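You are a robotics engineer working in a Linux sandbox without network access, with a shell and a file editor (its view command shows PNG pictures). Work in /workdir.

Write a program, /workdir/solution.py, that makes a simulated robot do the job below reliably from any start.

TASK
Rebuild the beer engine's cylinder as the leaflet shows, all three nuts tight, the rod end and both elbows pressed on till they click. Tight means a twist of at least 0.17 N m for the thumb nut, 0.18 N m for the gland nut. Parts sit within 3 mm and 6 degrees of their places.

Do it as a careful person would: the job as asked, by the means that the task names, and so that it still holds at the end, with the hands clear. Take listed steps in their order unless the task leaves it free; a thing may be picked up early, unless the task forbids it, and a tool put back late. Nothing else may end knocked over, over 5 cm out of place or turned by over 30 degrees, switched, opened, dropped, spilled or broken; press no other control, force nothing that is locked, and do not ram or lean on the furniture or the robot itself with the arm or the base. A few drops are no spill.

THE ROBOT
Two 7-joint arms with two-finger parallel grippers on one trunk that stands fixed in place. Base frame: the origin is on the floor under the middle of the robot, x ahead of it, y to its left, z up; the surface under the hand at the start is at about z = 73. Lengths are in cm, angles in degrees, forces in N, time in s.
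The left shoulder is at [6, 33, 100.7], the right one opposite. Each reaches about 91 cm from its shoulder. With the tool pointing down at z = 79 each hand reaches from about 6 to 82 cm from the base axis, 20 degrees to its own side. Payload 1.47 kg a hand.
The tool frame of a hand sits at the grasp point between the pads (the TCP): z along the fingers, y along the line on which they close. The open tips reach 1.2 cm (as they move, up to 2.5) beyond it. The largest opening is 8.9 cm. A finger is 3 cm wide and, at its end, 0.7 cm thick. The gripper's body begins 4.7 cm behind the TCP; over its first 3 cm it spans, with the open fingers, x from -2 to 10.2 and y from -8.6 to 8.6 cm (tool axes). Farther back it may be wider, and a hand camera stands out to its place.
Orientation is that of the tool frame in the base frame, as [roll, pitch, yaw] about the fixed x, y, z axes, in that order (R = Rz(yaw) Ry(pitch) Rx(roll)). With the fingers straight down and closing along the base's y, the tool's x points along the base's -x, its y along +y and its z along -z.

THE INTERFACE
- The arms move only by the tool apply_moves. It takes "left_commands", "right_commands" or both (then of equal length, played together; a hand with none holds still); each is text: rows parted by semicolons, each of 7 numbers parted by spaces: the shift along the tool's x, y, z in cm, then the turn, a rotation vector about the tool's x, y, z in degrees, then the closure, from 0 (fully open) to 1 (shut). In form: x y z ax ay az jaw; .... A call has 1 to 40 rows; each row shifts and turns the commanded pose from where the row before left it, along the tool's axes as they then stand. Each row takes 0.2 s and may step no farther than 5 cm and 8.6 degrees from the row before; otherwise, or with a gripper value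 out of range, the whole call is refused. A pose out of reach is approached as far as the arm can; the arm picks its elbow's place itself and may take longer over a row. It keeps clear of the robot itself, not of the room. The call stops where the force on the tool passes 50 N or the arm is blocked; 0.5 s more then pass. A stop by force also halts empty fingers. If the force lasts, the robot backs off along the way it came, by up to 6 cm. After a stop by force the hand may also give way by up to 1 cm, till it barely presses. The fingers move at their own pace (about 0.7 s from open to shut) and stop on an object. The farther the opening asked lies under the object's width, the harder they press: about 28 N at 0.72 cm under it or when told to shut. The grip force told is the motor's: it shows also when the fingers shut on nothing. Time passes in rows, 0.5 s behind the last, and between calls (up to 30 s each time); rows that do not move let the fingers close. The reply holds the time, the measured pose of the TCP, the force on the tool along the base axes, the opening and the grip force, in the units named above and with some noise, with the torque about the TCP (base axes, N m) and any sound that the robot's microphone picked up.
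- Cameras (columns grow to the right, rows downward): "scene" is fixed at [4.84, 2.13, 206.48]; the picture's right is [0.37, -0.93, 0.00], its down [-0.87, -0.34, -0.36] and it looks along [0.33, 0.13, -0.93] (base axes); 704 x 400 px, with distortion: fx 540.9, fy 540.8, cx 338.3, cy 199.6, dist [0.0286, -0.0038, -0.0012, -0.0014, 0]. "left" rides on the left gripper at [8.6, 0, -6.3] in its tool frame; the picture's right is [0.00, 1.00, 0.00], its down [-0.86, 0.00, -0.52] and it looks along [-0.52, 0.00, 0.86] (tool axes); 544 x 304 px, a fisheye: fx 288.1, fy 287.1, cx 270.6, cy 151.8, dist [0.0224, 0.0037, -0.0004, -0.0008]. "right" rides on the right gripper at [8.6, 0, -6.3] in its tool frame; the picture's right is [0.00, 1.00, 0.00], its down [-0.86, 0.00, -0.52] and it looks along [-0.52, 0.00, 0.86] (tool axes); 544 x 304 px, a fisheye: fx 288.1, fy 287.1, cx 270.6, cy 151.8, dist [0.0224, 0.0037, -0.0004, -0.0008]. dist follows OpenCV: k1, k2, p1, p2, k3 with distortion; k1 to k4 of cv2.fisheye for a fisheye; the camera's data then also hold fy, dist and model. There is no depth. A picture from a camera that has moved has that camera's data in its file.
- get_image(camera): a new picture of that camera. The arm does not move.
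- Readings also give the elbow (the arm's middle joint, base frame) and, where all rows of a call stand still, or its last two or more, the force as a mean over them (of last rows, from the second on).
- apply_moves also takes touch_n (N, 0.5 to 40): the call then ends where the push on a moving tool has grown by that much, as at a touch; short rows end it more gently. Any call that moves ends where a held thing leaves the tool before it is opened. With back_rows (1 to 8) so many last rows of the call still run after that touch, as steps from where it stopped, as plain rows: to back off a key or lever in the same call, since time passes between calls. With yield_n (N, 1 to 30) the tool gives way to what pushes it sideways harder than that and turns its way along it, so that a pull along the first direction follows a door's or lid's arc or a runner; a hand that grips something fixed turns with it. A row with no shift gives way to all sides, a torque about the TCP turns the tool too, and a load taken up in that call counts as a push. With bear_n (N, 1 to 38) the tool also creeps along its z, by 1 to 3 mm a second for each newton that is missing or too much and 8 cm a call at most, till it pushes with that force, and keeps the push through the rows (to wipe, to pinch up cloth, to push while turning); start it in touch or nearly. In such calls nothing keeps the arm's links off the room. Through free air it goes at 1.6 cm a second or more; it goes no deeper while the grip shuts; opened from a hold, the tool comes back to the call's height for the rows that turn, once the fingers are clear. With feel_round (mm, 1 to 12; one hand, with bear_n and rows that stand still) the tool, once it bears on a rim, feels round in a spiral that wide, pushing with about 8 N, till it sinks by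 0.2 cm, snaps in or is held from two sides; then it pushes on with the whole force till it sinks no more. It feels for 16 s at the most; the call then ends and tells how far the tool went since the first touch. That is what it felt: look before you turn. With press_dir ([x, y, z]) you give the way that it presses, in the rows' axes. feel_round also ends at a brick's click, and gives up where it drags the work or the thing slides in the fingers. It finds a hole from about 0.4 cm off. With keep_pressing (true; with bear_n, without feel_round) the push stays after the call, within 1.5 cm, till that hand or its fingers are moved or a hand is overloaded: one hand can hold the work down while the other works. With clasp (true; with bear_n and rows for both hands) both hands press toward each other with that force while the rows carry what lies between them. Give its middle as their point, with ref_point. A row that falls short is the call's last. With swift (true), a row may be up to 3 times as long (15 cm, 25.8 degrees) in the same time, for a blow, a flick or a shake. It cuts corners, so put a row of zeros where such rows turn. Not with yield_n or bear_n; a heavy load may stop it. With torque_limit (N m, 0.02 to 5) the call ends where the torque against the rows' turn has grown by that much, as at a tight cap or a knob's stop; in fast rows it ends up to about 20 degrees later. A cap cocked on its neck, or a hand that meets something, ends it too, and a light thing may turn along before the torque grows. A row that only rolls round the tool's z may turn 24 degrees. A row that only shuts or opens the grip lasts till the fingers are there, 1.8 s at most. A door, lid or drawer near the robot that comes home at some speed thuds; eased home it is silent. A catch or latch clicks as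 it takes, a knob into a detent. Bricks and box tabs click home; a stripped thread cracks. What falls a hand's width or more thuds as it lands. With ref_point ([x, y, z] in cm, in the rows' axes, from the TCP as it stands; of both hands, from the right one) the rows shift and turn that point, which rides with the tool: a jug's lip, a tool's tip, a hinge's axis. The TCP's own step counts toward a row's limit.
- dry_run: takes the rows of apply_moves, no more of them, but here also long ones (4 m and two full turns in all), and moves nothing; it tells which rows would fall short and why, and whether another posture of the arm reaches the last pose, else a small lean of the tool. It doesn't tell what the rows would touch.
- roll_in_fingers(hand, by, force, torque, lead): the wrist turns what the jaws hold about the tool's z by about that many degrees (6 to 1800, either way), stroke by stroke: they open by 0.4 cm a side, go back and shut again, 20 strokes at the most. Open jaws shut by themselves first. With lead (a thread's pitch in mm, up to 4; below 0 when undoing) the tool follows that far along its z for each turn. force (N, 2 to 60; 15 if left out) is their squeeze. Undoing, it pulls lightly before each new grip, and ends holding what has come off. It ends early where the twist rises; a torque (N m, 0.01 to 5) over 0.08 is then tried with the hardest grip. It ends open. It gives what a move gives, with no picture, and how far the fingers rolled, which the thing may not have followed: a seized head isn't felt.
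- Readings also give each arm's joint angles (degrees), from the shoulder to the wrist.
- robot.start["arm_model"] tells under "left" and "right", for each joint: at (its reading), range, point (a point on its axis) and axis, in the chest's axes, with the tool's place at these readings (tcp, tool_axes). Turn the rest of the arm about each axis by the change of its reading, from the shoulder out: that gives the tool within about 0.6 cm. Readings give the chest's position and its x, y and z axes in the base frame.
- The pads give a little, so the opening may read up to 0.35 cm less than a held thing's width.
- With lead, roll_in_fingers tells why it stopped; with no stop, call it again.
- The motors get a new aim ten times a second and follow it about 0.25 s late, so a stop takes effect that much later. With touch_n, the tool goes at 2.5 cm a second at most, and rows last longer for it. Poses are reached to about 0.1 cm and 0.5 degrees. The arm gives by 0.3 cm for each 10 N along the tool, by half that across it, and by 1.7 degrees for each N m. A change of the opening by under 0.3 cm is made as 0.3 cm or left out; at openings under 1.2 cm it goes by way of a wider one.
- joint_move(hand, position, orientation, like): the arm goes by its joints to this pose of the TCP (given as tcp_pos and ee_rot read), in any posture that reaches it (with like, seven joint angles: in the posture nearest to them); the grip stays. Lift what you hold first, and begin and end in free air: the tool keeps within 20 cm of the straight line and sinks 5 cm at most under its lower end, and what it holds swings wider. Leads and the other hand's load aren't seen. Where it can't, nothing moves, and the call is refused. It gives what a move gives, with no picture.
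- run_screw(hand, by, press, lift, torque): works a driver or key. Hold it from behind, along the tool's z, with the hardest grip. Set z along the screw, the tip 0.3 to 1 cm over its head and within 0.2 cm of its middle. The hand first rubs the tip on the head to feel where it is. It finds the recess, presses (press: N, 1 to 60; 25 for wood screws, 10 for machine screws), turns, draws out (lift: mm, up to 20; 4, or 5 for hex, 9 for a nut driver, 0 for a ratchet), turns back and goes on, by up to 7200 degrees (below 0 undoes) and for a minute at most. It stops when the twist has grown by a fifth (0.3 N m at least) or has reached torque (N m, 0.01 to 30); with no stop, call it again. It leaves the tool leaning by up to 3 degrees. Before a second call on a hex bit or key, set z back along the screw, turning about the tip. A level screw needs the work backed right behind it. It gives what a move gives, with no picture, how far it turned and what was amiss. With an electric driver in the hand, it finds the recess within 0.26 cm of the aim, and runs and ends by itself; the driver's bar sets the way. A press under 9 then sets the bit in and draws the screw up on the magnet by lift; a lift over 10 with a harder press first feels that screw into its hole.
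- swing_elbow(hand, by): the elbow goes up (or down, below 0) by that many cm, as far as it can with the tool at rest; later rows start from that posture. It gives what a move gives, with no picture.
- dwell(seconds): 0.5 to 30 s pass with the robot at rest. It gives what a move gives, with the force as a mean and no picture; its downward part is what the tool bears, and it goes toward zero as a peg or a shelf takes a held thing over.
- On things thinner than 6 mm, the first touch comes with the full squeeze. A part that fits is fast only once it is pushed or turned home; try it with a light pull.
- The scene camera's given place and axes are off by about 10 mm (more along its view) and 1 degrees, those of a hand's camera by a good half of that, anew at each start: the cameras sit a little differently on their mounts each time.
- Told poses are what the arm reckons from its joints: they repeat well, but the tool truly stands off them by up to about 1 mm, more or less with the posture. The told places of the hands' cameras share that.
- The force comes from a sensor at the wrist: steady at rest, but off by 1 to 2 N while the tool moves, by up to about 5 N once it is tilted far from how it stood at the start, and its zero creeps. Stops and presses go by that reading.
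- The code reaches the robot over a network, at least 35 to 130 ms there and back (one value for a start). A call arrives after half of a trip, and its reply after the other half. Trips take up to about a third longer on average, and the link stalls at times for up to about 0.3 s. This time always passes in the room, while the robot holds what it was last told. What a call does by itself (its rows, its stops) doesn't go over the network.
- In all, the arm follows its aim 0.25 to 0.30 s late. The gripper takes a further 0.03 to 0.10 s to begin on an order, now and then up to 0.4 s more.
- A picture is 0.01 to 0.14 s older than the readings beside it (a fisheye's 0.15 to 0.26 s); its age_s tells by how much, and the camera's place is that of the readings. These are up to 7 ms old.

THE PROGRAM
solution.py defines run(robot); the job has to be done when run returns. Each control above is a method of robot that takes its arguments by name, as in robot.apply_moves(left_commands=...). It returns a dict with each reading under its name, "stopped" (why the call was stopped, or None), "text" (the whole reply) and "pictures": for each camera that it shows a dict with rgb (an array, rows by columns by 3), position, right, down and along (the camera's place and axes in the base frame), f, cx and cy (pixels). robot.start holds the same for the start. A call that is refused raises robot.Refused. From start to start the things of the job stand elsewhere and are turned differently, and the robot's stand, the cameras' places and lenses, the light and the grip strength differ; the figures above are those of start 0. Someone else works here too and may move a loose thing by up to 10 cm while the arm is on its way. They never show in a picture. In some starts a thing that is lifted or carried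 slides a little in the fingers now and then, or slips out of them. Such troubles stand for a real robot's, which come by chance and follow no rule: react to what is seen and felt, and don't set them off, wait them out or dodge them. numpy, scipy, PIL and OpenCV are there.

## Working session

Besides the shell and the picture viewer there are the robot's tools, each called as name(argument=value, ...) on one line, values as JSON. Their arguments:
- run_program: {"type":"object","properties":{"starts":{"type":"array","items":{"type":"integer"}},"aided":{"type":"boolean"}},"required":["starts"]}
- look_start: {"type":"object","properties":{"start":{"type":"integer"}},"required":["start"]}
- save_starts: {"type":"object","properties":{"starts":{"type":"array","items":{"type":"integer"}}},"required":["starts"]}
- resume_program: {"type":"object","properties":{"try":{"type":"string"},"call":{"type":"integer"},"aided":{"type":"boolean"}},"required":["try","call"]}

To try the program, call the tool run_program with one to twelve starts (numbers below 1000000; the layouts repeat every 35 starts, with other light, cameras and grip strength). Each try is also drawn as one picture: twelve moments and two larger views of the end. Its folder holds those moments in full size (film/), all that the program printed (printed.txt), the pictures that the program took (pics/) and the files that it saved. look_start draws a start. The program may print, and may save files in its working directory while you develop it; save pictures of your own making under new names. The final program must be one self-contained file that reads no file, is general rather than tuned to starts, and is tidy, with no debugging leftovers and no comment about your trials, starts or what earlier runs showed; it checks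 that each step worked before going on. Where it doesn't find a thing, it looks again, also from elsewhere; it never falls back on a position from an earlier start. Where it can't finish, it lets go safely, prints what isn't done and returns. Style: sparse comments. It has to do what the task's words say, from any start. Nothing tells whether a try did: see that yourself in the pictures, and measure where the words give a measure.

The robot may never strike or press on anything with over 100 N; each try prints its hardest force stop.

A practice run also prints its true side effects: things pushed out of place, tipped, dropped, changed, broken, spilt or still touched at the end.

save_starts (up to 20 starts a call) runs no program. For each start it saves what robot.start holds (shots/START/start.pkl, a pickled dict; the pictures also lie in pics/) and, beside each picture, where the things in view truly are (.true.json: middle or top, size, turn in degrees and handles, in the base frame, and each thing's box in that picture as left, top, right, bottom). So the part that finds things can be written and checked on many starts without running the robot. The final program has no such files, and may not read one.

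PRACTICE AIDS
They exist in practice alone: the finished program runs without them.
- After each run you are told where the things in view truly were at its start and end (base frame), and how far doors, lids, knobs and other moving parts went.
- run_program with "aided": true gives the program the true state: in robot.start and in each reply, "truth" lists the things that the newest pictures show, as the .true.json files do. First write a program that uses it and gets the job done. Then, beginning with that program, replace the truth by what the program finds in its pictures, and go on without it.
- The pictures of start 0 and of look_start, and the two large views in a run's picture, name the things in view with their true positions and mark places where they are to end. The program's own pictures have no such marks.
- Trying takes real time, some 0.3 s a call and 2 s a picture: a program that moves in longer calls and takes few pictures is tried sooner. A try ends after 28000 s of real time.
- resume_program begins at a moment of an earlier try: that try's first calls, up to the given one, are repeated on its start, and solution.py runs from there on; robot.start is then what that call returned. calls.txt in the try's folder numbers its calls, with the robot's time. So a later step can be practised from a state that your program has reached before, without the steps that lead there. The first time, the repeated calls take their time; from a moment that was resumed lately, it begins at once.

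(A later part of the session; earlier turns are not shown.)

```bash
cd /workdir && cat dev/n.sh; ls runs | tail -30; W=170 dev/n.sh 038_start1042 "# rod_seal" "# gland" 2>/dev/null | head -70
```

```text
#!/bin/bash
# n.sh start from to
d=$(ls -d /workdir/runs/*_start$1 2>/dev/null | tail -1); [ -d /workdir/runs/$1 ] && d=/workdir/runs/$1
grep -v "  fit" $d/notes.txt | grep -v "TORQUE\|~ stopped in row [0-9]*: TOUCH\|== state" | sed 's/; the commanded pose is now the measured one//; s/array(//g; s/  */ /g' | cut -c1-${W:-170} | sed -n "/$2/,/${3:-zzzz}/p"
034_start22
034_start5
034_start6
034_start7
035_start1015
035_start1016
035_start1017
035_start1027
035_start1030
035_start1035
035_start1037
035_start1038
035_start1040
035_start1042
035_start1043
035_start1044
036_start1043
037_start1043
038_start1018
038_start1019
038_start1023
038_start1024
038_start1025
038_start1039
038_start1041
038_start1042
038_start1046
038_start1047
038_start1048
038_start1049
[647] # rod_seal
[647] move rod seal left p0 w1.8 s2.9 
[656] close True 1.44 4.8 err [-0.09 -0.01 -0. ] tilt 0/0
[658] ~ heard: thud, thud | stopped in row 26: the held thing left the tool
[658] trouble the rod seal has left the fingers
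[658] !! rod_seal: the rod seal has left the fingers
[683] sought [('rod seal', [-17.6, -10.6, 0.5]), 0, '(-17.7,-10.6,0.0-1.0 y-106 t180)')] merit 0.92 n 82
[683] move rod seal left p0 w1.8 s3.1 
[691] close True 1.48 4.9 err [ 0.03 -0. -0. ] tilt 180/0
[694] hold err [ 0.01 -0.03 0.06] tilt 180/0
[699] lower 4.89 [0.15 0.26 0.1 ] err [ 0.04 -0.03 -0. ] tilt 179/0
[710] press True 0.33:3 0.33:7 0.29:10 -0.07:10 -0.04:14 -0.12:17 -0.29:18 -0.42:19 -0.61:19 -0.64:5 -0.64:1 err [-0.09 -0. 0.48] tilt 165/0
[711] lower 3.91 [ 2.45 -1.24 0.2 ] err [-0.09 -0.01 0.48] tilt 165/0
[712] hold err [-0.09 -0.02 0.48] tilt 165/0
[727] press False 3.91:6 3.91:13 3.89:18 3.88:22 3.86:24 3.83:26 3.80:28 3.75:29 3.68:30 3.61:6 3.61:1 3.61:-0 3.61:-0 3.61:-0 err [-0.06 0.09 0.58] tilt 170/0
[727] trouble the rod seal has caught on the rod's tip
[727] !! rod_seal: the rod seal has caught on the rod's tip
[730] ~ stopped in row 5: the force on the tool passed its limit at 59 N (the readings are from after the stop)
[730] trouble the left hand was stopped on its way: stopped in row 5 (left hand): the force on the tool passed its limit at 59 N (the readings are from after the stop)
[730] !! rod_seal: the left hand was stopped on its way: stopped in row 5 (left hand): the force on the tool passed its limit at 59 N (the readings are from after the sto
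[732] ~ stopped in row 3: the force on the tool passed its limit at 67 N (the readings are from after the stop)
[732] trouble the left hand was stopped on its way: stopped in row 3 (left hand): the force on the tool passed its limit at 67 N (the readings are from after the stop)
[732] !! rod_seal: the left hand was stopped on its way: stopped in row 3 (left hand): the force on the tool passed its limit at 67 N (the readings are from after the sto
[734] ~ stopped in row 3: the force on the tool passed its limit at 72 N (the readings are from after the stop)
[734] trouble the left hand was stopped on its way: stopped in row 3 (left hand): the force on the tool passed its limit at 72 N (the readings are from after the stop)
[734] !! rod_seal: the left hand was stopped on its way: stopped in row 3 (left hand): the force on the tool passed its limit at 72 N (the readings are from after the sto
[736] ~ stopped in row 3: the force on the tool passed its limit at 70 N (the readings are from after the stop)
[736] trouble the left hand was stopped on its way: stopped in row 3 (left hand): the force on the tool passed its limit at 70 N (the readings are from after the stop)
[736] !! rod_seal: the left hand was stopped on its way: stopped in row 3 (left hand): the force on the tool passed its limit at 70 N (the readings are from after the sto
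[738] ~ stopped in row 3: the force on the tool passed its limit at 61 N (the readings are from after the stop)
[738] trouble the left hand was stopped on its way: stopped in row 3 (left hand): the force on the tool passed its limit at 61 N (the readings are from after the stop)
[738] !! rod_seal: the left hand was stopped on its way: stopped in row 3 (left hand): the force on the tool passed its limit at 61 N (the readings are from after the sto
[740] ~ stopped in row 3: the force on the tool passed its limit at 70 N (the readings are from after the stop)
[740] trouble the left hand was stopped on its way: stopped in row 3 (left hand): the force on the tool passed its limit at 70 N (the readings are from after the stop)
[740] !! rod_seal: the left hand was stopped on its way: stopped in row 3 (left hand): the force on the tool passed its limit at 70 N (the readings are from after the sto
[742] ~ stopped in row 3: the force on the tool passed its limit at 71 N (the readings are from after the stop)
[742] trouble the left hand was stopped on its way: stopped in row 3 (left hand): the force on the tool passed its limit at 71 N (the readings are from after the stop)
[742] !! rod_seal: the left hand was stopped on its way: stopped in row 3 (left hand): the force on the tool passed its limit at 71 N (the readings are from after the sto
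[742] !! NOT DONE rod_seal
[744] ~ stopped in row 3: the force on the tool passed its limit at 70 N (the readings are from after the stop)
[744] trouble the left hand was stopped on its way: stopped in row 3 (left hand): the force on the tool passed its limit at 70 N (the readings are from after the stop)
[750] !! real 1881 cpu 156
```

```bash
cd /workdir && cat src/c_models.py
```

```text
# ---------------------------------------------------------------- the things of the job
# The bottom end's frame lies on the bench under the cylinder's axis, with the IN tab toward -x.

BENCH = 73.0
SEAT, FLOOR, TIE_TOP, TIE_APART = 3.05, 3.2, 17.65, 5.0
INLET_X, OUTLET_X = -5.82, -4.6
BARREL_TALL, TOP_THICK, BOSS_TOP, PISTON_TALL = 11.75, 1.3, 4.3, 21.0
STEM, BLOCK_TOP, BLOCK_X = 1.07, 2.2, -19.97


def tube(tall, outer, inner):
    return [Lathe([(0, outer), (tall, outer)], [(0, inner), (tall, inner)])]


def elbow(stem):
    return [Lathe([(0, stem - 0.1), (0.15, stem), (STEM, stem), (STEM + 0.01, 0.89), (3.12, 0.89), (3.29, 0.72)],
                  rims=[(0, stem - 0.1), (STEM + 0.01, 0.89), (3.29, 0.72)]),
            Lathe([(0.8, 0.47), (1.95, 0.47), (2.38, 0.36)], at=shift(z=2.5) @ spin(y=-90), rims=[(2.38, 0.36)])]


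BOTTOM_END = [Box((-8.65, -7.9, 0), (6.3, 7.9, 0.55)), Box((-3.75, -6.27, 0.55), (3.75, 6.27, SEAT)),
              Box((-7.4, -1.6, 0.55), (-3.75, 1.6, SEAT)), Mouth(INLET_X, 0, SEAT, 0.66), Mouth(0, 0, SEAT, 0.52),
              *[Lathe([(SEAT, 0.28), (TIE_TOP, 0.28)], at=shift(y=y)) for y in (-TIE_APART, TIE_APART)]]
BLOCK = [Box((-2.25, -8, 0), (2.25, 8, BLOCK_TOP)), Mouth(0, 0, BLOCK_TOP, 0.65),
         Mouth(0, 6, BLOCK_TOP, 0.5), Mouth(0, -6, BLOCK_TOP, 0.5)]
TOWER = [Lathe([(3.2, 2.9), (15.1, 2.9)]), Box((-3.1, -6.3, 15.1), (3.1, 6.3, 18.3)), Box((-7, -1.5, 15.1), (-3.1, 1.5, 18.7)),
         Lathe([(18.3, 1.7), (20.4, 1.7), (20.41, 0.5), (24.2, 0.5)])]
LEAFLET = [Box((0, -21.15, 0), (0.05, 21.15, 30))]
LEAFLET_LEAN = 28.4

# The wall behind the bench, and generous balls round its lamps and round the side table.
WALL = 39.0
FURNITURE = np.array([(x, y, 48.5, 10.0) for x in (23, 32) for y in (-37, 47, 65)] + [(x, -69, 12, 16) for x in (-8, 6, 20, 34)])
LONG = ("piston", "barrel")
SHAPES = {
    "barrel seal": tube(0.62, 2.94, 2.48),
    "inlet valve": [Lathe([(0, 0.42), (1.35, 0.42), (1.36, 0.95), (1.55, 1.15), (1.65, 1.12), (1.66, 0.71),
                           (2.75, 0.71), (2.86, 0.6)], rims=[(0, 0.42), (1.55, 1.15), (2.8, 0.68)])],
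    "barrel": [Lathe([(0, 2.42), (0.6, 2.42), (0.61, 2.69), (11.08, 2.69), (11.09, 2.42), (BARREL_TALL, 2.42)],
                     [(0, 2.2), (BARREL_TALL, 2.2)])],
    "piston": [Lathe([(0, 2.02), (2.65, 2.02), (2.66, 0.5), (20.82, 0.5), (PISTON_TALL, 0.33)])],
    "piston flap": [Lathe([(0, 1.3), (0.1, 1.67), (0.7, 1.67)], [(0, 0.58), (0.7, 0.58)],
                          rims=[(0.1, 1.67), (0.7, 1.67), (0.1, 0.58), (0.7, 0.58)])],
    "top end": [Box((-3.1, -6.3, 0), (3.1, 6.3, TOP_THICK)), Box((-6, -1.5, 0), (-3.1, 1.5, TOP_THICK)),
                Mouth(OUTLET_X, 0, TOP_THICK, 0.5), Mouth(0, TIE_APART, TOP_THICK, 0.35),
                Mouth(0, -TIE_APART, TOP_THICK, 0.35), Mouth(0, 0, BOSS_TOP, 0.97),
                Lathe([(TOP_THICK, 1.28), (BOSS_TOP, 1.28)])],
    "thumb nut": [Lathe([(0, 0.87), (0.4, 0.87), (0.41, 1.23), (1.63, 1.23), (1.78, 1.12)], [(0, 0.32), (1.78, 0.32)],
                        rims=[(0, 0.87), (0.41, 1.23), (1.72, 1.17), (1.78, 0.32)])],
    "rod seal": tube(1.0, 0.88, 0.58),
    "gland nut": [Lathe([(0, 1.68), (1.85, 1.68), (1.98, 1.6)], [(0, 1.3), (1.5, 1.3), (1.51, 0.57), (1.98, 0.57)],
                        rims=[(0, 1.68), (1.92, 1.64), (1.98, 0.57)])],
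    "rod end": [Lathe([(0, 0.94), (1.5, 0.94), (1.9, 0.46), (2.25, 0.46), (2.6, 0.79), (3.1, 0.79), (3.6, 0.4)],
                      [(0, 0.58), (1.2, 0.55), (1.21, -1)], rims=[(0, 0.94), (1.5, 0.94), (0, 0.6), (3.1, 0.79), (3.6, 0.4)])],
    "inlet elbow": elbow(0.6),
    "outlet elbow": elbow(0.44),
}


def skin(solids, gap=0.6):
    """Balls (x, y, z, radius) that stand for the solids in checks of clearance."""
    balls = []
    for s in solids:
        if isinstance(s, Box):
            ticks = [np.linspace(a, b, max(2, round((b - a) / gap / 1.3) + 1)) for a, b in zip(s.low, s.high)]
            P = np.stack(np.meshgrid(*ticks), -1).reshape(-1, 3)
            P = P[((P == s.low) | (P == s.high)).any(1)]
            balls.append(np.c_[P, np.zeros(len(P))])
        elif isinstance(s, Lathe):
            z0, z1 = s.outline[[0, -1], 0]
            heights = np.r_[np.linspace(z0, z1, int((z1 - z0) / gap) + 2), s.outline[1:-1, 0]]
            for z in np.unique(heights.round(2)):
                r = np.interp(z, *s.outline.T)
                if r < 0.52 and z0 + r < z < z1 - r:
                    P = np.array([[0, 0, z, r]])
                else:
                    a = np.linspace(0, 2 * np.pi, max(6, int(6.3 * r / gap)), endpoint=False)
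                    P = np.stack([r * np.cos(a), r * np.sin(a), z + 0 * a, 0 * a], 1)
                balls.append(np.c_[carry(s.at, P[:, :3]), P[:, 3]])
    return np.vstack(balls)


class Thing:
    def __init__(self, name, solids=None, pose=None, gap=0.6):
        self.name, self.pose = name, pose
        self.solids = SHAPES[name] if solids is None else solids
        self.skin = skin(self.solids, gap)
        self.middle = (self.skin[:, :3].min(0) + self.skin[:, :3].max(0)) / 2
        spots = np.random.default_rng(0).uniform(self.skin[:, :3].min(0), self.skin[:, :3].max(0), (6000, 3))
        self.core = spots[depth_in(self.solids, spots) < -0.1][:80]
        self.round = name not in ("top end", "inlet elbow", "outlet elbow")
        self.loose, self.lost, self.seat, self.tries = solids is None, False, None, []
        self.faint = 0.17 if name == "barrel" else 0.3

    def balls(self, pose=None):
        return np.c_[carry(self.pose if pose is None else pose, self.skin[:, :3]), self.skin[:, 3]]

    def sight(self, shot, relative, screens=()):
        sight = Sight(shot, self.solids, relative, screens)
        if self.name == "barrel":
            sight.image = glassy(shot)
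        return sight

    def variants(self, pose, step=15):
        """The poses that look the same as this one; of a lying part only the one with its x upward."""
        if not self.round:
            return [pose]
        if abs(pose[2, 2]) < 0.6:
            return [pose @ spin(z=heading(pose[2]))]
        return [pose @ spin(z=yaw) for yaw in range(0, 360, step)]

    def flip(self):
        """Swaps the ends of a part that is the same either way up; False for any other."""
        even = self.name in ("barrel seal", "barrel", "piston flap", "rod seal")
        if even:
            self.pose = self.pose @ shift(z=2 * self.middle[2]) @ spin(y=180)
        return even

    @property
    def tilt(self):
        return between(self.pose[:3, 2], UP)

    @property
    def centre(self):
        return carry(self.pose, self.middle)


# ---------------------------------------------------------------- the hand's own shape

FINGER_EDGES = [Wire(np.multiply(a, (1, side, 1)), np.multiply(b, (1, side, 1))) for side in (1, -1) for a, b in (
    ((-1.457, 4.44, -0.58), (-1.457, 4.44, 0.82)), ((-1.1, 4.44, 1.08), (1.0, 4.44, 1.08)),
    ((1.345, 4.72, 1.219), (1.345, 5.06, 1.219)), ((1.45, 5.222, 0.12), (1.45, 5.222, 1.02)))]


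def slab(P, low, high):
    d = np.maximum(np.array(low) - P, P - np.array(high))
    return np.linalg.norm(np.maximum(d, 0), axis=-1) + np.minimum(d.max(-1), 0)


def rod_depth(P, a, b, radius):
    ab = b - a
    t = np.clip(((P - a) * ab).sum(-1, keepdims=True) / (ab * ab).sum(-1, keepdims=True), 0, 1)
    return np.linalg.norm(P - a - t * ab, axis=-1) - radius


def finger_depth(P, opening):
    P = np.stack([P[..., 0], abs(P[..., 1]), P[..., 2]], -1)
    tip, half = tip_reach(opening), opening / 2
    return np.minimum(slab(P, (-1.6, half, tip - 1.4), (1.6, half + 0.7, tip)),
                      slab(P, (-1.6, half, tip - 4), (1.6, half + 1.3, tip - 1.2)))


def body_depth(P, opening):
    """Distance of points in the tool's axes from all of the hand behind the finger pads."""
    x, y, z = P[..., 0], abs(P[..., 1]), P[..., 2]
    P = np.stack([x, y, z], -1)
    tip, half = tip_reach(opening), opening / 2
    knuckle = 5.2 + 0.385 * opening
    links = np.maximum(slab(P, (-1.5, min(half + 0.2, 1.4), -8.5), (1.5, knuckle, tip - 3.8)),
                       0.62 * (y - half - 1.8) + 0.78 * (z - tip + 3.8))
    thick = np.interp(z, (-15, -4.7), (3.75, 2.3))
    body = slab(np.stack([abs(x) - thick, y, z], -1), (-9, -9, -15.5), (0, 5.1, -4.6))
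    wrist = np.maximum(np.hypot(x, y) - np.interp(z, (-19, -15), (4.6, 4.0)), np.maximum(z + 15, -29 - z))
    camera = rod_depth(P, np.array([8.7, 0, -7.3]), np.array([9.3, 0, -8.2]), 1.9)
    bracket = rod_depth(P, np.array([3.0, 0, -12.2]), np.array([9, 0, -8.5]), 0.8)
    return np.min([links, body, wrist, camera, bracket, slab(P, (-5.7, -1, -11.7), (0, 1.7, -8))], axis=0)


def hand_corners(opening):
    """Balls at the hand's outermost places, behind the finger pads."""
    balls = [(8.7, 0, -7.3, 1.9), (9.3, 0, -8.2, 1.9), (0, 0, -19, 4.6), (0, 0, -24.7, 4.8)]
    for y in (-1, 1):
        balls += [(-2.3, 5.1 * y, -4.6, 0), (2.3, 5.1 * y, -4.6, 0), (-5.7, 1.7 * y, -8, 0),
                  (0, (4.4 + 0.385 * opening) * y, -5, 0.9)]
    return np.array(balls)
```

```bash
cd /workdir && for d in runs/038_* runs/035_*; do k=$(basename $d); echo "== $k"; W=200 dev/n.sh $k "# rod_seal" "# gland" | grep "move\|lower\|press\|check" | head -7 | sed 's/ err.*tilt/ t/' ; done | head -130
```

```text
== 038_start1018
== 038_start1019
== 038_start1023
[535] move rod seal left p10 w1.8 s3.1 
[553] lower 4.80 [-0.09 -0.08 -0.19] t 3/0
[572] press True 4.61:3 4.37:7 4.14:10 3.74:11 3.12:10 2.75:11 2.24:11 1.71:11 1.24:11 0.70:10 0.23:10 -0.06:11 -0.07:14 -0.08:19 -0.09:23 -0.11:3 -0.11:0 -0.11:2 t 0/0
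== 038_start1024
[517] move rod seal left p10 w1.8 s3.0 
[533] lower 4.92 [ 0.24 -0.12 0.02] t 1/0
[542] press True 0.37:3 0.16:6 0.11:9 -0.05:11 -0.05:14 -0.27:14 -0.59:14 -0.63:3 -0.63:2 t 1/0
[543] lower 3.92 [ 0.74 -0.72 1.32] t 1/0
[567] press True 3.91:6 3.92:11 3.68:14 3.27:14 2.77:14 2.37:14 1.89:14 1.51:14 0.98:13 0.54:13 0.15:13 -0.03:15 -0.12:17 -0.12:20 -0.14:24 -0.14:26 -0.14:6 -0.13:1 -0.13:1 -0.13:1 -0.13:-0 -0.13:0 er
== 038_start1025
[651] move rod seal left p10 w1.8 s3.0 
[667] lower 4.85 [-0.04 -0.14 0.15] t 4/0
[679] press True 0.30:3 0.28:6 0.28:10 0.13:12 -0.16:12 -0.18:15 -0.20:18 -0.21:21 -0.24:23 -0.25:5 -0.25:1 -0.25:1 t 25/0
[680] lower 4.31 [ 1.16 -1.94 0.45] t 25/0
[688] lower 4.67 [-0.12 0.06 1.7 ] t 1/0
[717] press False 4.64:7 4.62:11 4.40:15 4.39:19 4.18:19 3.80:19 3.38:18 2.96:17 2.63:17 2.30:17 2.02:17 1.61:17 1.25:17 0.90:17 0.56:17 0.53:20 0.51:24 0.51:26 0.49:28 0.49:30 0.48:31 0.49:7 0.50:2 0
== 038_start1039
[610] move rod seal left p0 w1.8 s3.2 
[629] lower 4.80 [-0.09 0.07 -1.45] t 1/0
[646] press True 4.65:3 4.34:6 3.96:6 3.45:6 2.91:6 2.41:6 1.93:6 1.52:6 0.97:6 0.47:6 -0.03:6 -0.03:9 -0.04:13 -0.04:17 -0.03:3 -0.03:1 t 1/0
== 038_start1041
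[541] move rod seal right p30 w1.8 s1.5 
[551] move rod seal right p40 w1.8 s1.3 
[565] lower 4.87 [ 0.34 0.6 -1.32] t 5/0
[576] press True 0.28:2 0.10:3 -0.04:5 -0.16:7 -0.31:9 -0.32:12 -0.34:14 -0.38:18 -0.44:20 -0.43:6 -0.44:3 t 20/0
[577] lower 4.11 [0.14 0.5 1.28] t 20/0
[595] press False 4.11:6 4.12:11 4.10:16 4.09:21 4.09:23 4.08:26 4.07:28 4.07:30 4.07:29 4.06:32 4.09:9 4.10:3 4.11:1 4.11:0 4.11:-0 4.11:0 t 20/0
[619] lower 4.52 [-0.08 0.13 0.3 ] t 25/0
== 038_start1042
[647] move rod seal left p0 w1.8 s2.9 
[683] move rod seal left p0 w1.8 s3.1 
[699] lower 4.89 [0.15 0.26 0.1 ] t 179/0
[710] press True 0.33:3 0.33:7 0.29:10 -0.07:10 -0.04:14 -0.12:17 -0.29:18 -0.42:19 -0.61:19 -0.64:5 -0.64:1 t 165/0
[711] lower 3.91 [ 2.45 -1.24 0.2 ] t 165/0
[727] press False 3.91:6 3.91:13 3.89:18 3.88:22 3.86:24 3.83:26 3.80:28 3.75:29 3.68:30 3.61:6 3.61:1 3.61:-0 3.61:-0 3.61:-0 t 170/0
== 038_start1046
[719] move rod seal left p10 w1.8 s3.1 
[735] lower 4.83 [ 0.78 -0.62 0.2 ] t 2/0
[758] press True 4.82:5 4.44:6 4.37:10 3.85:10 3.34:10 2.84:10 2.37:10 1.90:10 1.33:10 0.86:10 0.38:10 -0.10:9 -0.10:13 -0.10:15 -0.10:19 -0.10:22 -0.11:5 -0.10:1 -0.11:2 -0.11:0 -0.10:0 -0.10:0 err [
== 038_start1047
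[478] move rod seal left p0 w1.8 s3.2 
[494] lower 4.96 [ 0.08 -0.09 0.23] t 3/0
[502] press True 0.24:4 0.06:4 -0.02:8 -0.15:11 -0.24:13 -0.52:13 -0.52:3 -0.52:0 t 3/0
[503] lower 4.03 [0.78 0.11 0.53] t 3/0
[526] press True 4.00:7 3.92:13 3.45:13 2.93:12 2.50:13 1.99:12 1.54:13 1.14:13 0.60:13 0.18:13 -0.02:14 -0.02:18 -0.02:23 -0.02:28 -0.03:3 -0.03:1 -0.02:0 -0.02:0 -0.02:0 -0.02:1 -0.02:0 err [ 0.05 -
== 038_start1048
[603] move rod seal left p0 w1.8 s3.3 
[619] lower 4.74 [-0.13 -0.23 -1.48] t 2/0
[646] press True 4.71:3 4.57:8 4.32:11 3.74:11 3.26:11 2.82:11 2.27:11 1.74:10 1.20:9 0.73:9 0.26:10 0.19:14 0.18:17 0.12:20 -0.01:23 -0.02:25 -0.04:27 -0.10:29 -0.10:29 -0.10:30 -0.09:4 -0.09:1 -0.09
== 038_start1049
[518] move rod seal left p0 w1.8 s3.1 
[532] lower 4.83 [ 0.32 0.39 -0.39] t 1/0
[561] press True 4.72:5 4.66:10 4.44:14 4.25:17 4.00:18 3.61:17 3.15:16 2.86:17 2.48:17 2.15:17 1.80:16 1.49:17 1.11:17 0.72:17 0.35:17 0.15:18 -0.01:20 -0.01:23 -0.01:28 -0.01:29 -0.01:31 -0.01:2 -0.
== 035_start1015
[506] move rod seal left p0 w1.8 s3.1 
[525] lower 4.91 [ 1.07 -0.27 -0.3 ] t 2/1
[533] press True 0.32:4 0.32:8 -0.04:8 -0.06:11 -0.21:14 -0.46:15 -0.81:13 -0.82:2 t 8/0
[534] lower 3.72 [-0.23 0.03 0. ] t 8/0
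[555] press True 3.72:8 3.68:13 3.23:13 2.75:13 2.25:13 1.79:13 1.38:14 0.86:13 0.49:13 0.06:14 -0.05:17 -0.06:22 -0.07:24 -0.07:4 -0.07:0 -0.07:0 -0.06:-0 -0.06:-0 -0.06:-0 t
== 035_start1016
[587] move rod seal left p0 w1.8 s3.3 
[603] lower 4.82 [-0.08 -0.3 -1.34] t 0/0
[625] press True 4.74:4 4.61:8 4.45:13 4.02:13 3.65:14 3.16:14 2.67:13 2.28:13 1.76:13 1.30:13 0.81:13 0.39:13 0.02:14 -0.07:17 -0.08:21 -0.08:25 -0.06:3 -0.05:-1 -0.05:0 -0.05:0 -0.06:2 err [-0.03 0.
== 035_start1017
[463] move rod seal right p0 w1.8 s3.2 
[477] lower 4.89 [ 0.26 0.28 -0.75] t 3/0
[484] press True 0.30:4 0.24:7 -0.06:6 -0.11:9 -0.31:11 -0.65:9 -0.65:2 t 2/0
[485] lower 3.88 [ 0.46 -0.52 1.25] t 2/0
[504] press True 3.90:6 3.55:9 3.15:9 2.58:9 2.14:9 1.63:9 1.12:9 0.59:9 0.15:11 0.14:14 0.12:18 0.07:22 0.04:4 0.04:2 0.04:0 0.04:0 0.04:0 t 1/0
== 035_start1027
[526] move rod seal right p30 w1.8 s2.5 
[542] lower 4.83 [ 0.28 -0.03 -0.89] t 0/0
[567] press True 4.82:4 4.67:8 4.50:11 4.27:15 3.87:15 3.44:15 3.02:15 2.61:15 2.12:14 1.72:14 1.16:13 0.74:13 0.34:14 0.26:16 0.25:20 0.22:24 0.12:26 0.06:27 -0.07:2 -0.07:0 -0.07:0 -0.07:1 -0.07:2 -
== 035_start1030
[508] move rod seal left p10 w1.8 s3.0 
[523] lower 4.82 [-0.36 0.18 -1.5 ] t 1/0
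[549] press True 4.81:4 4.65:8 4.45:12 4.21:15 3.78:14 3.33:15 2.94:14 2.53:14 2.18:15 1.70:14 1.29:15 0.86:14 0.40:14 0.15:16 0.14:20 -0.04:20 -0.04:24 -0.05:28 -0.05:28 -0.05:31 -0.06:4 -0.06:2 -0.0
== 035_start1035
[602] move rod seal right p10 w1.8 s3.1 
[617] lower 4.86 [ 0.65 0.09 -1.78] t 2/0
[627] press True 0.25:3 0.10:6 0.06:10 -0.14:12 -0.26:15 -0.46:16 -0.77:16 -0.77:2 -0.77:-2 -0.77:1 t 9/0
[628] lower 3.77 [3.55 1.99 0.12] t 9/0
[652] press True 3.77:9 3.74:18 3.45:19 3.07:17 2.70:17 2.32:16 1.99:17 1.57:17 1.31:17 0.90:17 0.54:17 0.17:17 -0.13:17 -0.14:23 -0.15:27 -0.15:30 -0.16:3 -0.16:-1 -0.16:1 -0.16:2 -0.16:-0 -0.17:1 er
== 035_start1037
[571] move rod seal left p0 w1.8 s3.3 
[587] lower 4.74 [-0.21 -0.04 -1.42] t 2/0
[604] press True 4.61:4 4.39:7 3.84:7 3.38:7 2.88:7 2.47:7 1.93:7 1.38:7 0.90:7 0.43:7 -0.07:7 -0.08:11 -0.08:15 -0.08:19 -0.08:2 -0.08:2 t 2/0
== 035_start1038
[541] move rod seal left p0 w1.8 s3.3 
[555] lower 4.87 [-0.41 0.01 0.29] t 2/0
[562] press True 0.23:3 0.14:6 -0.03:7 -0.10:10 -0.44:10 -0.70:10 -0.71:2 t 2/0
[563] lower 3.83 [-0.11 0.11 1.29] t 2/0
[583] press True 3.83:7 3.52:10 3.05:10 2.52:10 2.08:10 1.55:9 1.09:10 0.61:10 0.08:9 -0.04:13 -0.05:17 -0.05:21 -0.05:25 -0.04:4 -0.04:-0 -0.04:1 -0.04:-1 -0.04:0 t 2/0
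== 035_start1040
[515] move rod seal right p0 w1.8 s3.0 
[530] lower 5.10 [-0.1 -0.04 -0.26] t 0/0
[537] press True 0.39:4 0.32:7 0.16:9 0.11:12 -0.14:13 -0.51:13 -0.52:3 t 1/0
[538] lower 4.03 [ 0. -0.04 0.34] t 1/0
[557] press True 4.04:7 3.99:12 3.53:13 3.02:12 2.67:13 2.14:13 1.55:12 1.08:12 0.62:13 0.16:12 0.07:16 0.07:19 0.07:23 0.07:4 0.07:-0 0.07:0 0.07:2 t 0/0
== 035_start1042
[540] move rod seal left p0 w1.8 s2.9 
[555] lower 4.87 [ 0. -0.22 -1.18] t 1/0
[562] press True 0.32:3 0.18:5 0.15:8 0.03:11 -0.06:14 -0.16:16 -0.16:3 t 1/0
[563] lower 4.39 [ 0.6 -0.52 0.42] t 1/0
[588] press True 4.38:6 4.37:13 4.16:16 3.79:16 3.44:16 2.97:16 2.63:16 2.32:16 1.79:15 1.44:16 1.11:16 0.67:15 0.31:16 -0.03:15 -0.08:18 -0.07:23 -0.07:26 -0.07:28 -0.07:5 -0.07:0 -0.07:0 -0.07:1 -0.
== 035_start1043
== 035_start1044
[599] move rod seal left p10 w1.8 s2.9 
[614] lower 4.85 [ 0.02 -0.07 -0.13] t 5/0
[639] press True 4.84:4 4.80:9 4.79:14 4.35:14 3.96:15 3.62:15 3.09:14 2.69:14 2.26:14 1.82:14 1.44:14 0.94:14 0.55:14 0.13:14 -0.02:16 -0.03:19 -0.04:23 -0.04:26 -0.03:4 -0.04:1 -0.04:1 -0.04:1 -0.04
```

```bash
cd /workdir && cat src/f_find.py; cat dev/m2.py; cat dev/build.sh
```

```text
# ---------------------------------------------------------------- finding things

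def tones(shot):
    """Red over green, blue over green and brightness, as logarithms and relative to the bench."""
    if not hasattr(shot, "tones"):
        L = np.log(shot.smooth + 12)
        u, v, g = L[..., 0] - L[..., 1], L[..., 2] - L[..., 1], L[..., 1]
        bench = (u < 0.04) & (u > -0.3) & (v < -0.17) & (v > -0.55) & (g > 3.8)
        if bench.sum() < 500:
            bench = np.ones_like(bench)
        for _ in range(2):
            middle = [np.median(a[bench]) for a in (u, v, g)]
            bench = (abs(u - middle[0]) < 0.08) & (abs(v - middle[1]) < 0.12) & (g > 3.8) | (bench & (bench.sum() < 500))
        shot.tones = np.dstack([u - middle[0], v - middle[1], g - middle[2]]).astype(np.float32)
    return shot.tones


def glassy(shot):
    """The picture with its faint bluish tinges brought out."""
    u, v, g = np.moveaxis(tones(shot), -1, 0)
    image = np.dstack([500 * v, 300 * (v - u), 220 * g])
    return np.maximum(image + 100 - cv2.GaussianBlur(image, (0, 0), 8), 0)


def foreign(t):
    """Near 1 where the tones are not the bench's, lit or shaded."""
    u, v, g = np.moveaxis(t, -1, 0)
    shade = ramp(-g, 0.1, 1.0)
    return np.max([ramp(u - 0.1 * shade, 0.05, 0.13), ramp(v - 0.1 * shade, 0.09, 0.2), ramp(-v, 0.2, 0.35)], axis=0)


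def tint(t, colour):
    """Near 1 where the tones are those of the colour."""
    u, v, g = np.moveaxis(t, -1, 0)
    plain = ramp(u + v, 0.08, 0.2) * ramp(-abs(u - 0.1), -0.2, -0.12) * ramp(-v, -0.45, -0.33)
    return {
        "purple": lambda: ramp(u, 0.08, 0.25) * ramp(v, 0.22, 0.42),
        "blue": lambda: ramp(v - u, 0.2, 0.6) * ramp(-u, -0.08, 0.03),
        "red": lambda: ramp(u, 0.2, 0.55) * ramp(v + 0.18 * u, -0.08, 0.04) * ramp(-v, -0.35, -0.2),
        "orange": lambda: ramp(u, 0.12, 0.3) * ramp(-v - 0.1 * u, -0.14, 0.08) * ramp(u + v, -0.1, 0.05),
        "yellow": lambda: ramp(-v, 0.1, 0.35) * ramp(-v - u, -0.05, 0.1),
        "brass": lambda: np.maximum(tint(t, "yellow"), 0.8 * tint(t, "white")),
        "white": lambda: plain * ramp(g, -0.45, -0.05),
        "black": lambda: plain * ramp(-g, 0, 0.4),
        "steel": lambda: plain,
        "glass": lambda: ramp(v - u, 0, 0.1) * ramp(-v, -0.35, -0.2) * ramp(-g, -0.15, 0.05),
        "bench": lambda: ramp(-u, -0.1, -0.05) * ramp(-abs(v), -0.2, -0.1) * ramp(g, -1.6, -1.2),
    }[colour]()


LOOKS = {
    "top end": ("white", 1.3), "piston": ("white", 2.2), "inlet elbow": ("blue", 0.9), "outlet elbow": ("red", 0.9),
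    "rod seal": ("purple", 0.8), "piston flap": ("orange", 0.7), "barrel seal": ("black", 0.5),
    "thumb nut": ("black", 1.3), "gland nut": ("brass", 1.8), "inlet valve": ("yellow", 1.7),
    "rod end": ("steel", 0.9), "barrel": ("glass", 4),
}


class Plan:
    """A level grid of places, in the axes of the given frame."""

    def __init__(self, origin, xs, ys, cell):
        self.origin, self.cell = origin, cell
        X, Y = np.meshgrid(np.arange(*xs, cell), np.arange(*ys, cell), indexing="ij")
        self.P = carry(origin, np.stack([X, Y, 0 * X], -1))

    def view(self, shot, image, height):
        uv = shot.pixel(self.P + height * UP)
        return sample(image, uv), shot.sees(uv).astype(np.float32)

    def blend(self, shots, colour, height, farthest=70):
        """How much of the colour the shots agree on at that height, and where they see anything."""
        total, weights = 0, 0
        for s in shots:
            values, seen = self.view(s, colour(tones(s)) if callable(colour) else tint(tones(s), colour), height)
            far = np.linalg.norm(self.P - s.place()[:3, 3], axis=-1)
            weight = seen * (far < farthest) * (30 / np.maximum(far, 25) / (1 + 3 * s.glare ** 2)) ** 3
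            total, weights = total + values * weight, weights + weight
        return (total / (weights + 1e-6)).astype(np.float32), (weights > 0).astype(np.float32)

    def drape(self, things):
        """Lifts the places onto the level faces of the things."""
        self.P[..., 2] = BENCH
        for thing in things:
            P = carry(inv(thing.pose), self.P)
            for box in (s for s in thing.solids if isinstance(s, Box)):
                over = ((P[..., :2] > box.low[:2]) & (P[..., :2] < box.high[:2])).all(-1)
                self.P[over, 2] = np.maximum(self.P[over, 2], thing.pose[2, 3] + box.high[2])

    def patch(self, reach):
        ticks = np.arange(-int(reach / self.cell), int(reach / self.cell) + 1) * self.cell
        return np.meshgrid(ticks, ticks, indexing="ij")


def mean_under(values, seen, mask):
    mask = (mask / mask.sum()).astype(np.float32)
    cover = cv2.filter2D(seen, -1, mask, borderType=cv2.BORDER_CONSTANT)
    return cv2.filter2D(values * seen, -1, mask, borderType=cv2.BORDER_CONSTANT) / np.maximum(cover, 1e-3), cover


def peaks(score, count, spacing):
    score, found = score.copy(), []
    for _ in range(count):
        i, j = np.unravel_index(score.argmax(), score.shape)
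        found.append((float(score[i, j]), i, j))
        score[max(i - spacing, 0):i + spacing + 1, max(j - spacing, 0):j + spacing + 1] = -9
    return found


def level_fit(shots, solids, pose, spread=(2, 2, 0.05, 5), reaches=(5, 4, 3, 2, 2, 1.5), **how):
    """Fits place and yaw of a body that keeps its tilt."""
    def posed(x):
        return nudged(pose, np.r_[x[:3], 0, 0, x[3]])

    sights = [Sight(s, solids, lambda x, back=inv(s.place()): back @ posed(x), **how) for s in shots]
    fit = Fit(sights, np.zeros(4), spread, reaches)
    fit.pose = posed(fit.x)
    return fit


def spot_bottom_end(shots):
    """Rough pose of the bottom end: its plate and the wooden block before it stand out from the bench."""
    plan = Plan(shift(z=BENCH), (10, 110), (-90, 90), 0.6)
    views = [plan.view(s, foreign(tones(s)), 1.5) for s in shots]
    seen = sum(w for _, w in views)
    values = sum(v * w for v, w in views) / np.maximum(seen, 1)
    seen = np.minimum(seen, 1)
    X, Y = plan.patch(28)
    guesses = []
    for yaw in range(-90, 91, 6):
        x, y, _ = np.moveaxis(carry(spin(z=-yaw), np.stack([X, Y, 0 * X], -1)), -1, 0)
        plate = np.maximum(abs(x + 1.2) - 7.5, abs(y) - 7.9)
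        block = np.maximum(abs(x + 20) - 2.25, abs(y) - 8)
        terms = [(1, plate < -0.6), (-1, (plate > 1.2) & (plate < 3.5)), (0.6, block < -0.4), (-0.6, (block > 1) & (block < 3))]
        score = 0
        for weight, mask in terms:
            mean, cover = mean_under(values, seen, mask)
            score = score + weight * (0.5 + (mean - 0.5) * ramp(cover, 0.1, 0.6))
        top, i, j = peaks(score, 1, 1)[0]
        guesses.append((top, frame(plan.P[i, j]) @ spin(z=yaw)))
    guesses.sort(key=lambda g: -g[0])
    fits = [level_fit([s], BOTTOM_END, pose, (2, 2, 0.5, 5), (9, 8, 7, 6, 5, 4, 3, 2, 2, 1.5))
            for _, pose in guesses[:3] for s in shots]
    return max(fits, key=lambda f: f.share * min(f.count, 300))


def spot_leaflet(shots, base):
    """The leaflet is the wide white sheet that stands behind the bottom end."""
    plan = Plan(base, (0, 55), (-60, 50), 0.6)
    values, seen = plan.blend(shots, "white", 0.3, 90)
    X, Y = plan.patch(30)
    guesses = []
    for yaw in range(-30, 31, 3):
        x, y, _ = np.moveaxis(carry(spin(z=-yaw), np.stack([X, Y, 0 * X], -1)), -1, 0)
        sheet = (x > 0.3) & (x < 3) & (abs(y) < 21)
        before = (x > -3) & (x < -0.6) & (abs(y) < 21)
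        beside = (abs(x) < 2.5) & (abs(y) > 23.5) & (abs(y) < 28)
        white, cover = mean_under(values, seen, sheet)
        score = white * cover - mean_under(values, seen, before)[0] - 0.5 * mean_under(values, seen, beside)[0]
        top, i, j = peaks(score, 1, 1)[0]
        guesses.append((top, frame(plan.P[i, j], base[:3, :3]) @ spin(z=yaw) @ spin(y=LEAFLET_LEAN)))
    return level_fit(shots, LEAFLET, max(guesses, key=lambda g: g[0])[1], (2, 2, 0.05, 3), (14, 10, 8, 6, 4, 3, 2))


TUMBLES = {"inlet valve": (65, 110.5, 180), "barrel": (90,), "piston": (94.7,), "thumb nut": (90, 180),
           "rod seal": (90,), "gland nut": (90, 180), "rod end": (0,), "inlet elbow": (-90,), "outlet elbow": (-90,)}


def rests(thing, step=15, tumbled=False):
    """The ways in which a part lies on the bench as a rule, or after a fall."""
    if tumbled:
        turns = [spin(y=tilt) @ spin(z=180) for tilt in TUMBLES.get(thing.name, ())]
    elif thing.name.endswith("elbow"):
        turns = [spin(y=90) @ spin(z=side * 102) for side in (1, -1)]
    elif thing.name == "rod end":
        turns = [spin(y=97) @ spin(z=180)]
    else:
        turns = [np.eye(4)]
    poses = []
    for T in turns:
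        balls, middle = thing.balls(T), carry(T, thing.core.mean(0) if tumbled else thing.middle)
        T = shift(-middle[0], -middle[1], -(balls[:, 2] - balls[:, 3]).min()) @ T
        poses += [spin(z=yaw) @ T for yaw in range(0, 360, 360 if thing.round and abs(T[2, 2]) > 0.9 else step)]
    return poses


def free_fit(shots, thing, pose, spread=(0.3, 0.1, 3, 10), reaches=(4, 3, 2, 2, 1.5), screens=()):
    """Fits a part's pose; spread is that of its place, height, tilt and heading."""
    middle = carry(pose, thing.middle)

    def posed(x):
        return frame(middle + x[:3], turn(x[3:])) @ frame(-middle) @ pose

    sights = [thing.sight(s, lambda x, back=inv(s.place()): back @ posed(x), screens) for s in shots]
    place, height, tilt, head = spread
    upright = thing.round and abs(pose[2, 2]) > 0.9
    fit = Fit(sights, np.zeros(6), (place, place, height, tilt, tilt, 0 if upright else head), reaches)
    fit.pose = posed(fit.x)
    return fit


def best_views(shots, P, count):
    """The nearest shots that show the points."""
    shots = [s for s in shots if s.sees(s.pixel(P)).mean() > 0.85]
    return sorted(shots, key=lambda s: norm(s.place()[:3, 3] - P.mean(0)) * (1 + s.glare ** 2))[:count]


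def colour_match(shots, thing, pose):
    P = carry(pose, thing.core)
    shares = []
    for s in shots:
        uv = s.pixel(P)
        uv = uv[s.sees(uv)]
        if len(uv):
            shares.append(tint(sample(tones(s), uv[:, None]), LOOKS[thing.name][0]).mean())
    return float(np.mean(shares)) if shares else 0.0


def judged_fit(shots, thing, pose, spread, **how):
    fit = free_fit(shots, thing, pose, spread, **how)
    fit.merit = fit.share * math.sqrt(0.1 + colour_match(shots, thing, fit.pose))
    return fit


def spout_ways(shots, part, pose):
    """Turns of an elbow about its stem, round the one in which its spout covers the most of its colour."""
    yaws = np.arange(-180, 180, 2)
    spout = np.array([(-x, y, 2.5) for x in (1.2, 1.5, 1.8, 2.1) for y in (-0.35, -0.18, 0, 0.18, 0.35)])
    P = np.vstack([carry(spin(z=yaw), spout) for yaw in yaws])
    score = -abs(yaws) / 900 - (carry(pose, P)[:, 2].reshape(len(yaws), -1).mean(1) < BENCH + 0.2)
    for s in shots:
        uv, eye = s.pixel(carry(pose, P)), carry(inv(pose), s.place()[:3, 3])
        free = s.sees(uv) & ~hidden(part.solids[:1], P, eye) & ~hidden(part.solids[:1], P, 2 * P - eye)
        colour = tint(sample(tones(s), uv[:, None])[:, 0], LOOKS[part.name][0])
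        score = score + np.where(free, colour, 0.4).reshape(len(yaws), -1).mean(1) / len(shots)
    return [pose @ spin(z=yaws[score.argmax()] + more) for more in (0, -8, 8, -16, 16, -24, 24)]


def resting_fit(shots, thing, pose, screens, **how):
    """Fits a loose part; a pose in which it rests on the bench is preferred to one in which it leans on something."""
    def gaps(T):
        P, r = np.hsplit(thing.balls(T), [3])
        beside = [(depth_in(solids, carry(inv(at), P)) - r[:, 0]).min() for solids, at in screens]
        return (P[:, 2:] - r).min() - BENCH, min(beside, default=9)

    def tried(T, spread, doubt):
        fit = judged_fit(shots, thing, T, spread, screens=screens, **how)
        under, beside = gaps(fit.pose)
        fit.worth = fit.merit - doubt + 2 * min(under + 0.1, 0) + 0.8 * np.clip(beside + 0.15, -0.15, 0)
        fit.pose = above(fit.pose, max(-under, 0))
        return fit

    pose, upright = thing.variants(pose)[0], abs(pose[2, 2]) > 0.9
    fits = [tried(pose, (0.4, 0.1, 4, 6), 0.07)]
    for T in spout_ways(shots, thing, fits[0].pose)[:5] if thing.name.endswith("elbow") else ():
        rolled = between(T[:3, 0], fits[0].pose[:3, 0]) > 15 and tried(T, (0.4, 0.1, 6, 6), 0.07)
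        if rolled and rolled.worth > fits[0].worth + 0.03:
            fits, pose = [rolled], rolled.pose
    centre = carry(pose, thing.middle)
    for rest in rests(thing, 360) + rests(thing, 360, True):
        up, rise = pose[:3, :3] @ rest[2, :3], BENCH + carry(rest, thing.middle)[2] - centre[2]
        if between(up, UP) < 14 and rise > -0.35:
            level = frame(centre + rise * UP, swing(up, UP)) @ frame(-centre) @ pose
            fits.append(tried(level, (0.4, 0.03, 0.2 if upright else 1, 5), 0))
    for way in range(0, 360, 60) if gaps(fits[0].pose)[1] < 0.3 and not upright and thing.middle[2] < 2 else ():
        T = frame(centre, turn(turn((0, 0, way))[:, 0] * 14)) @ frame(-centre) @ fits[0].pose
        T = above(T, -min(gaps(T)[0], 0.3))
        T = next((above(T, z) for z in np.arange(0, 0.9, 0.1) if gaps(above(T, z))[1] > -0.1), T)
        fits.append(tried(T, (0.4, 0.05, 4, 6), 0.07))
    return max(fits, key=lambda f: f.worth)


def tumbled_fit(shots, thing, pose):
    """Tries a small part in every attitude near its place, for one that leans on something or has fallen over."""
    chance = np.random.default_rng(1)
    maps = [np.maximum(tint(tones(s), LOOKS[thing.name][0]), 0.6 * s.blind).astype(np.float32) for s in shots]
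    middle = thing.core.mean(0)
    skin = thing.skin[::1 + len(thing.skin) // 70, :3] - middle
    R = Rotation.random(1500, random_state=1).as_matrix()
    p = carry(pose, middle) + chance.normal(0, 0.15, (1500, 3))
    for spread in (14, 9, 5, 0):
        P = p[:, None] + 0.94 * skin @ R.transpose(0, 2, 1)
        score = np.mean([sample(m, s.pixel(P)).mean(1) for s, m in zip(shots, maps)], 0)
        order = np.argsort(0.2 * np.maximum(BENCH - P[..., 2].min(1), 0) - score)
        keep = []
        for k in order[:400]:
            axes = [2] if thing.round else [0, 2]
            if len(keep) < 30 and all(abs(R[k][:, axes] - R[n][:, axes]).max() > 0.3 for n in keep):
                keep.append(k)
        best = [frame(p[k], R[k]) @ frame(-middle) for k in keep[:6]]
        wobble = chance.normal(0, 1, (len(keep), 30, 6)) * spread * (np.arange(30) > 0)[:, None]
        R = Rotation.from_rotvec(wobble[..., :3].reshape(-1, 3), degrees=True).as_matrix() @ np.repeat(R[keep], 30, 0)
        p = np.repeat(p[keep], 30, 0) + 0.015 * wobble[..., 3:].reshape(-1, 3)
    return max((judged_fit(shots, thing, T, (0.3, 0.3, 12, 12)) for T in best), key=lambda f: f.merit)


def glass_map(shots, plan):
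    """High where the barrel stands: it tinges what lies behind it blue, and its upper rim most of all."""
    def ridges(t):
        blue = np.ascontiguousarray(t[..., 1])
        return ramp(cv2.morphologyEx(blue, cv2.MORPH_TOPHAT, np.ones((11, 11), np.uint8)), 0.015, 0.08)

    r = np.hypot(*plan.patch(4.5))
    terms = [(2, ridges, 11.3, (r > 2.1) & (r < 2.65), (r > 2.9) & (r < 3.6))]
    terms += [(1, lambda t: tint(t, "glass"), height, r < 2.4, (r > 3.3) & (r < 4.4)) for height in (1.5, 6)]
    score = 0
    for weight, response, height, inside, around in terms:
        values, seen = plan.blend(shots, response, height)
        mean, cover = mean_under(values, seen, inside)
        score = score + weight * (mean - mean_under(values, seen, around)[0]) * (cover > 0.6)
    return score / 3


def screens_at(place, things):
    """Those of the things that may hide what lies at the place."""
    return [(t.solids, t.pose) for t in things if t.pose is not None and t.name not in ("barrel", "leaflet")
            and norm((t.centre - place)[:2]) < 12]


def overlap(thing, pose, others):
    """How much of the part would lie inside the others."""
    P = carry(pose, thing.core)
    inside = np.zeros(len(P), bool)
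    for other in others:
        if other.pose is not None and norm(other.centre - P.mean(0)) < 22:
            inside |= depth_in(other.solids, carry(inv(other.pose), P)) < 0.25
    return inside.mean()


def likeness(shots, plan, thing, poses, tumbled):
    """For each of the rests, how well the part's colour fills its outline at each place of the plan."""
    colour, height = LOOKS[thing.name]
    if colour == "glass" and not tumbled:
        return [glass_map(shots, plan)]
    colour, blends, scores = "steel" if tumbled and thing.name == "piston" else colour, {}, []
    X, Y = plan.patch(max(4.5, np.hypot(*thing.balls(poses[0])[:, :2].T).max() + 1.5))
    for T in poses:
        if tumbled:
            height = round(carry(T, thing.core)[:, 2].mean() + 0.2, 1)
        if height not in blends:
            blends[height] = plan.blend(shots, colour, height)
        levels = np.arange(0.3, 2 * height, 0.5) if tumbled else [height - 0.15]
        depth = np.min([depth_in(thing.solids, carry(inv(T), np.stack([X, Y, 0 * X + z], -1))) for z in levels], 0)
        inside, cover = mean_under(*blends[height], depth < 0)
        around, _ = mean_under(*blends[height], (depth > 0.35) & (depth < 1.0))
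        scores.append((inside - around) * (cover > 0.6))
    return scores


def sighting(shots, plan, allowed, thing, others, tumbled, fewest):
    """The best fit of a part anywhere on the plan: first by its colour and outline, then by its edges."""
    small = thing.skin[:, 2].max() < 4
    poses = rests(thing, 15 if small or not tumbled else 5, tumbled)
    if not poses:
        return None
    scores, fits, spots = np.array(likeness(shots, plan, thing, poses, tumbled)) * allowed, [], []
    spread = (0.4, 0.25, 7, 12) if small else (0.5, 0.03, 0.3, 6)
    for top, i, j in peaks(scores.max(0), 25, int(1.5 / plan.cell)):
        if top < 0.06 or len(spots) > 4 or (spots and top < 0.55 * spots[0]):
            break
        i0, j0 = max(i - 3, 0), max(j - 3, 0)
        near = scores[:, i0:i + 4, j0:j + 4]
        for rank, k in enumerate(np.argsort(-near.max((1, 2)))[:12 if tumbled else 4]):
            di, dj = np.unravel_index(near[k].argmax(), near[k].shape)
            pose = frame(plan.P[i0 + di, j0 + dj], plan.origin[:3, :3]) @ poses[k]
            views = best_views(shots, carry(pose, thing.core) * (1, 1, 0) + (plan.P[i, j, 2] + LOOKS[thing.name][1]) * UP, 5)
            if len(views) < fewest or overlap(thing, pose, others) > 0.45:
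                break
            fit = judged_fit(views, thing, pose, spread, reaches=(5, 4, 3, 2, 2, 1.5))
            if overlap(thing, fit.pose, others) < 0.45:
                fits.append((fit, views))
                spots += [top] * (rank == 0)
        if fits and max(f.share for f, _ in fits) > 0.72:
            break
    if not fits:
        return None
    fit, views = max(fits, key=lambda f: f[0].merit)
    if (small or thing.name == "top end") and fit.share < 0.62:
        other = tumbled_fit(views, thing, fit.pose)
        fit = other if other.merit > fit.merit + 0.04 else fit
    fit.pose = resting_fit(views, thing, fit.pose, screens_at(carry(fit.pose, thing.middle), others)).pose
    return fit


def propped_piston(shots, plan, allowed, thing, others):
    """Finds a fallen piston at any slope: first its white head, then the rod as a streak that leads away from it."""
    r = np.hypot(*plan.patch(4.5))
    values, seen = plan.blend(shots, "white", 2.3)
    inside, cover = mean_under(values, seen, r < 1.7)
    score = (inside - mean_under(values, seen, (r > 2.9) & (r < 4))[0]) * (cover > 0.6) * allowed
    turns = np.array([spin(z=yaw) @ spin(y=tilt) for yaw in range(0, 360, 2) for tilt in range(20, 106, 4)])
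    axes, fits = turns[:, None, :3, 2], []
    for head in (plan.P[i, j] + 2.1 * UP for top, i, j in peaks(score, 6, 12) if top > 0.1):
        P, streak = head + np.arange(4, 19.5, 1.5)[:, None] * axes, np.zeros(len(turns))
        views = best_views(shots, head[None], 4)
        for s in views:
            across = unit(np.cross(axes, P - s.place()[:3, 3]))
            a, b, c, d = (np.log(sample(s.smooth, s.pixel(P + k * across)) + 20) for k in (-0.9, -0.3, 0.3, 0.9))
            step = np.minimum(np.linalg.norm(a - b, axis=-1), np.linalg.norm(d - c, axis=-1))
            streak += (ramp(step, 0.05, 0.3) * s.sees(s.pixel(P)) * (P[..., 2] > BENCH)).mean(1)
        poses = [frame(head) @ turns[k] @ shift(z=-1.3) for k in np.argsort(-streak)[:60]]
        poses = [T for T in poses if views and overlap(thing, T, others) < 0.3]
        fits += [judged_fit(views, thing, T, (0.5, 0.3, 4, 4), reaches=(6, 5, 4, 3, 2, 2, 1.5)) for T in poses[:12:2]]
    return max(fits, key=lambda f: f.merit, default=None)


def bench_top(shots, plan):
    """Which places of the plan lie on the bench."""
    values, seen = plan.blend(shots, "bench", 0, 90)
    green = cv2.morphologyEx((values > 0.6).astype(np.uint8), cv2.MORPH_OPEN, np.ones((15, 15), np.uint8))
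    _, labels, stats, _ = cv2.connectedComponentsWithStats(green)
    hull = cv2.convexHull(cv2.findNonZero((labels == 1 + stats[1:, cv2.CC_STAT_AREA].argmax()).astype(np.uint8)))
    return cv2.fillConvexPoly(np.zeros_like(green), hull, 1)


def run(robot):
    cell = Job(robot)
    cell.done = 0
    if STATE:
        load_state(cell, STATE)
    for name, step in cell.steps()[cell.done:STOP]:
        note("#", step.__name__)
        if not cell.do(name, step):
            print("NOT DONE", step.__name__)
            break
        cell.done += 1
        save_state(cell, "%02d" % cell.done)
    else:
        print("all done")
    cell.withdraw()
#!/bin/bash
# build.sh [final | state.pkl]; env: MAIN, STOP, DROP
cd /workdir
if [ "$1" = final ]; then cat src/[a-z]_*.py > solution.py; else
  cat src/[a-y]_*.py ${MAIN:-dev/m2.py} dev/logger.py > solution.py
  echo "STOP = ${STOP:-None}; DROP = ${DROP:-None}" >> solution.py
  python3 -c "
import sys,zlib,base64,pickle
f='$1'
print('STATE =',repr(base64.b64encode(zlib.compress(open(f,'rb').read())).decode() if f else None))
if f: print('resume at call',pickle.load(open(f,'rb'))['n'],file=sys.stderr)" >> solution.py
fi
python3 -m py_compile solution.py && wc -l solution.py
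```

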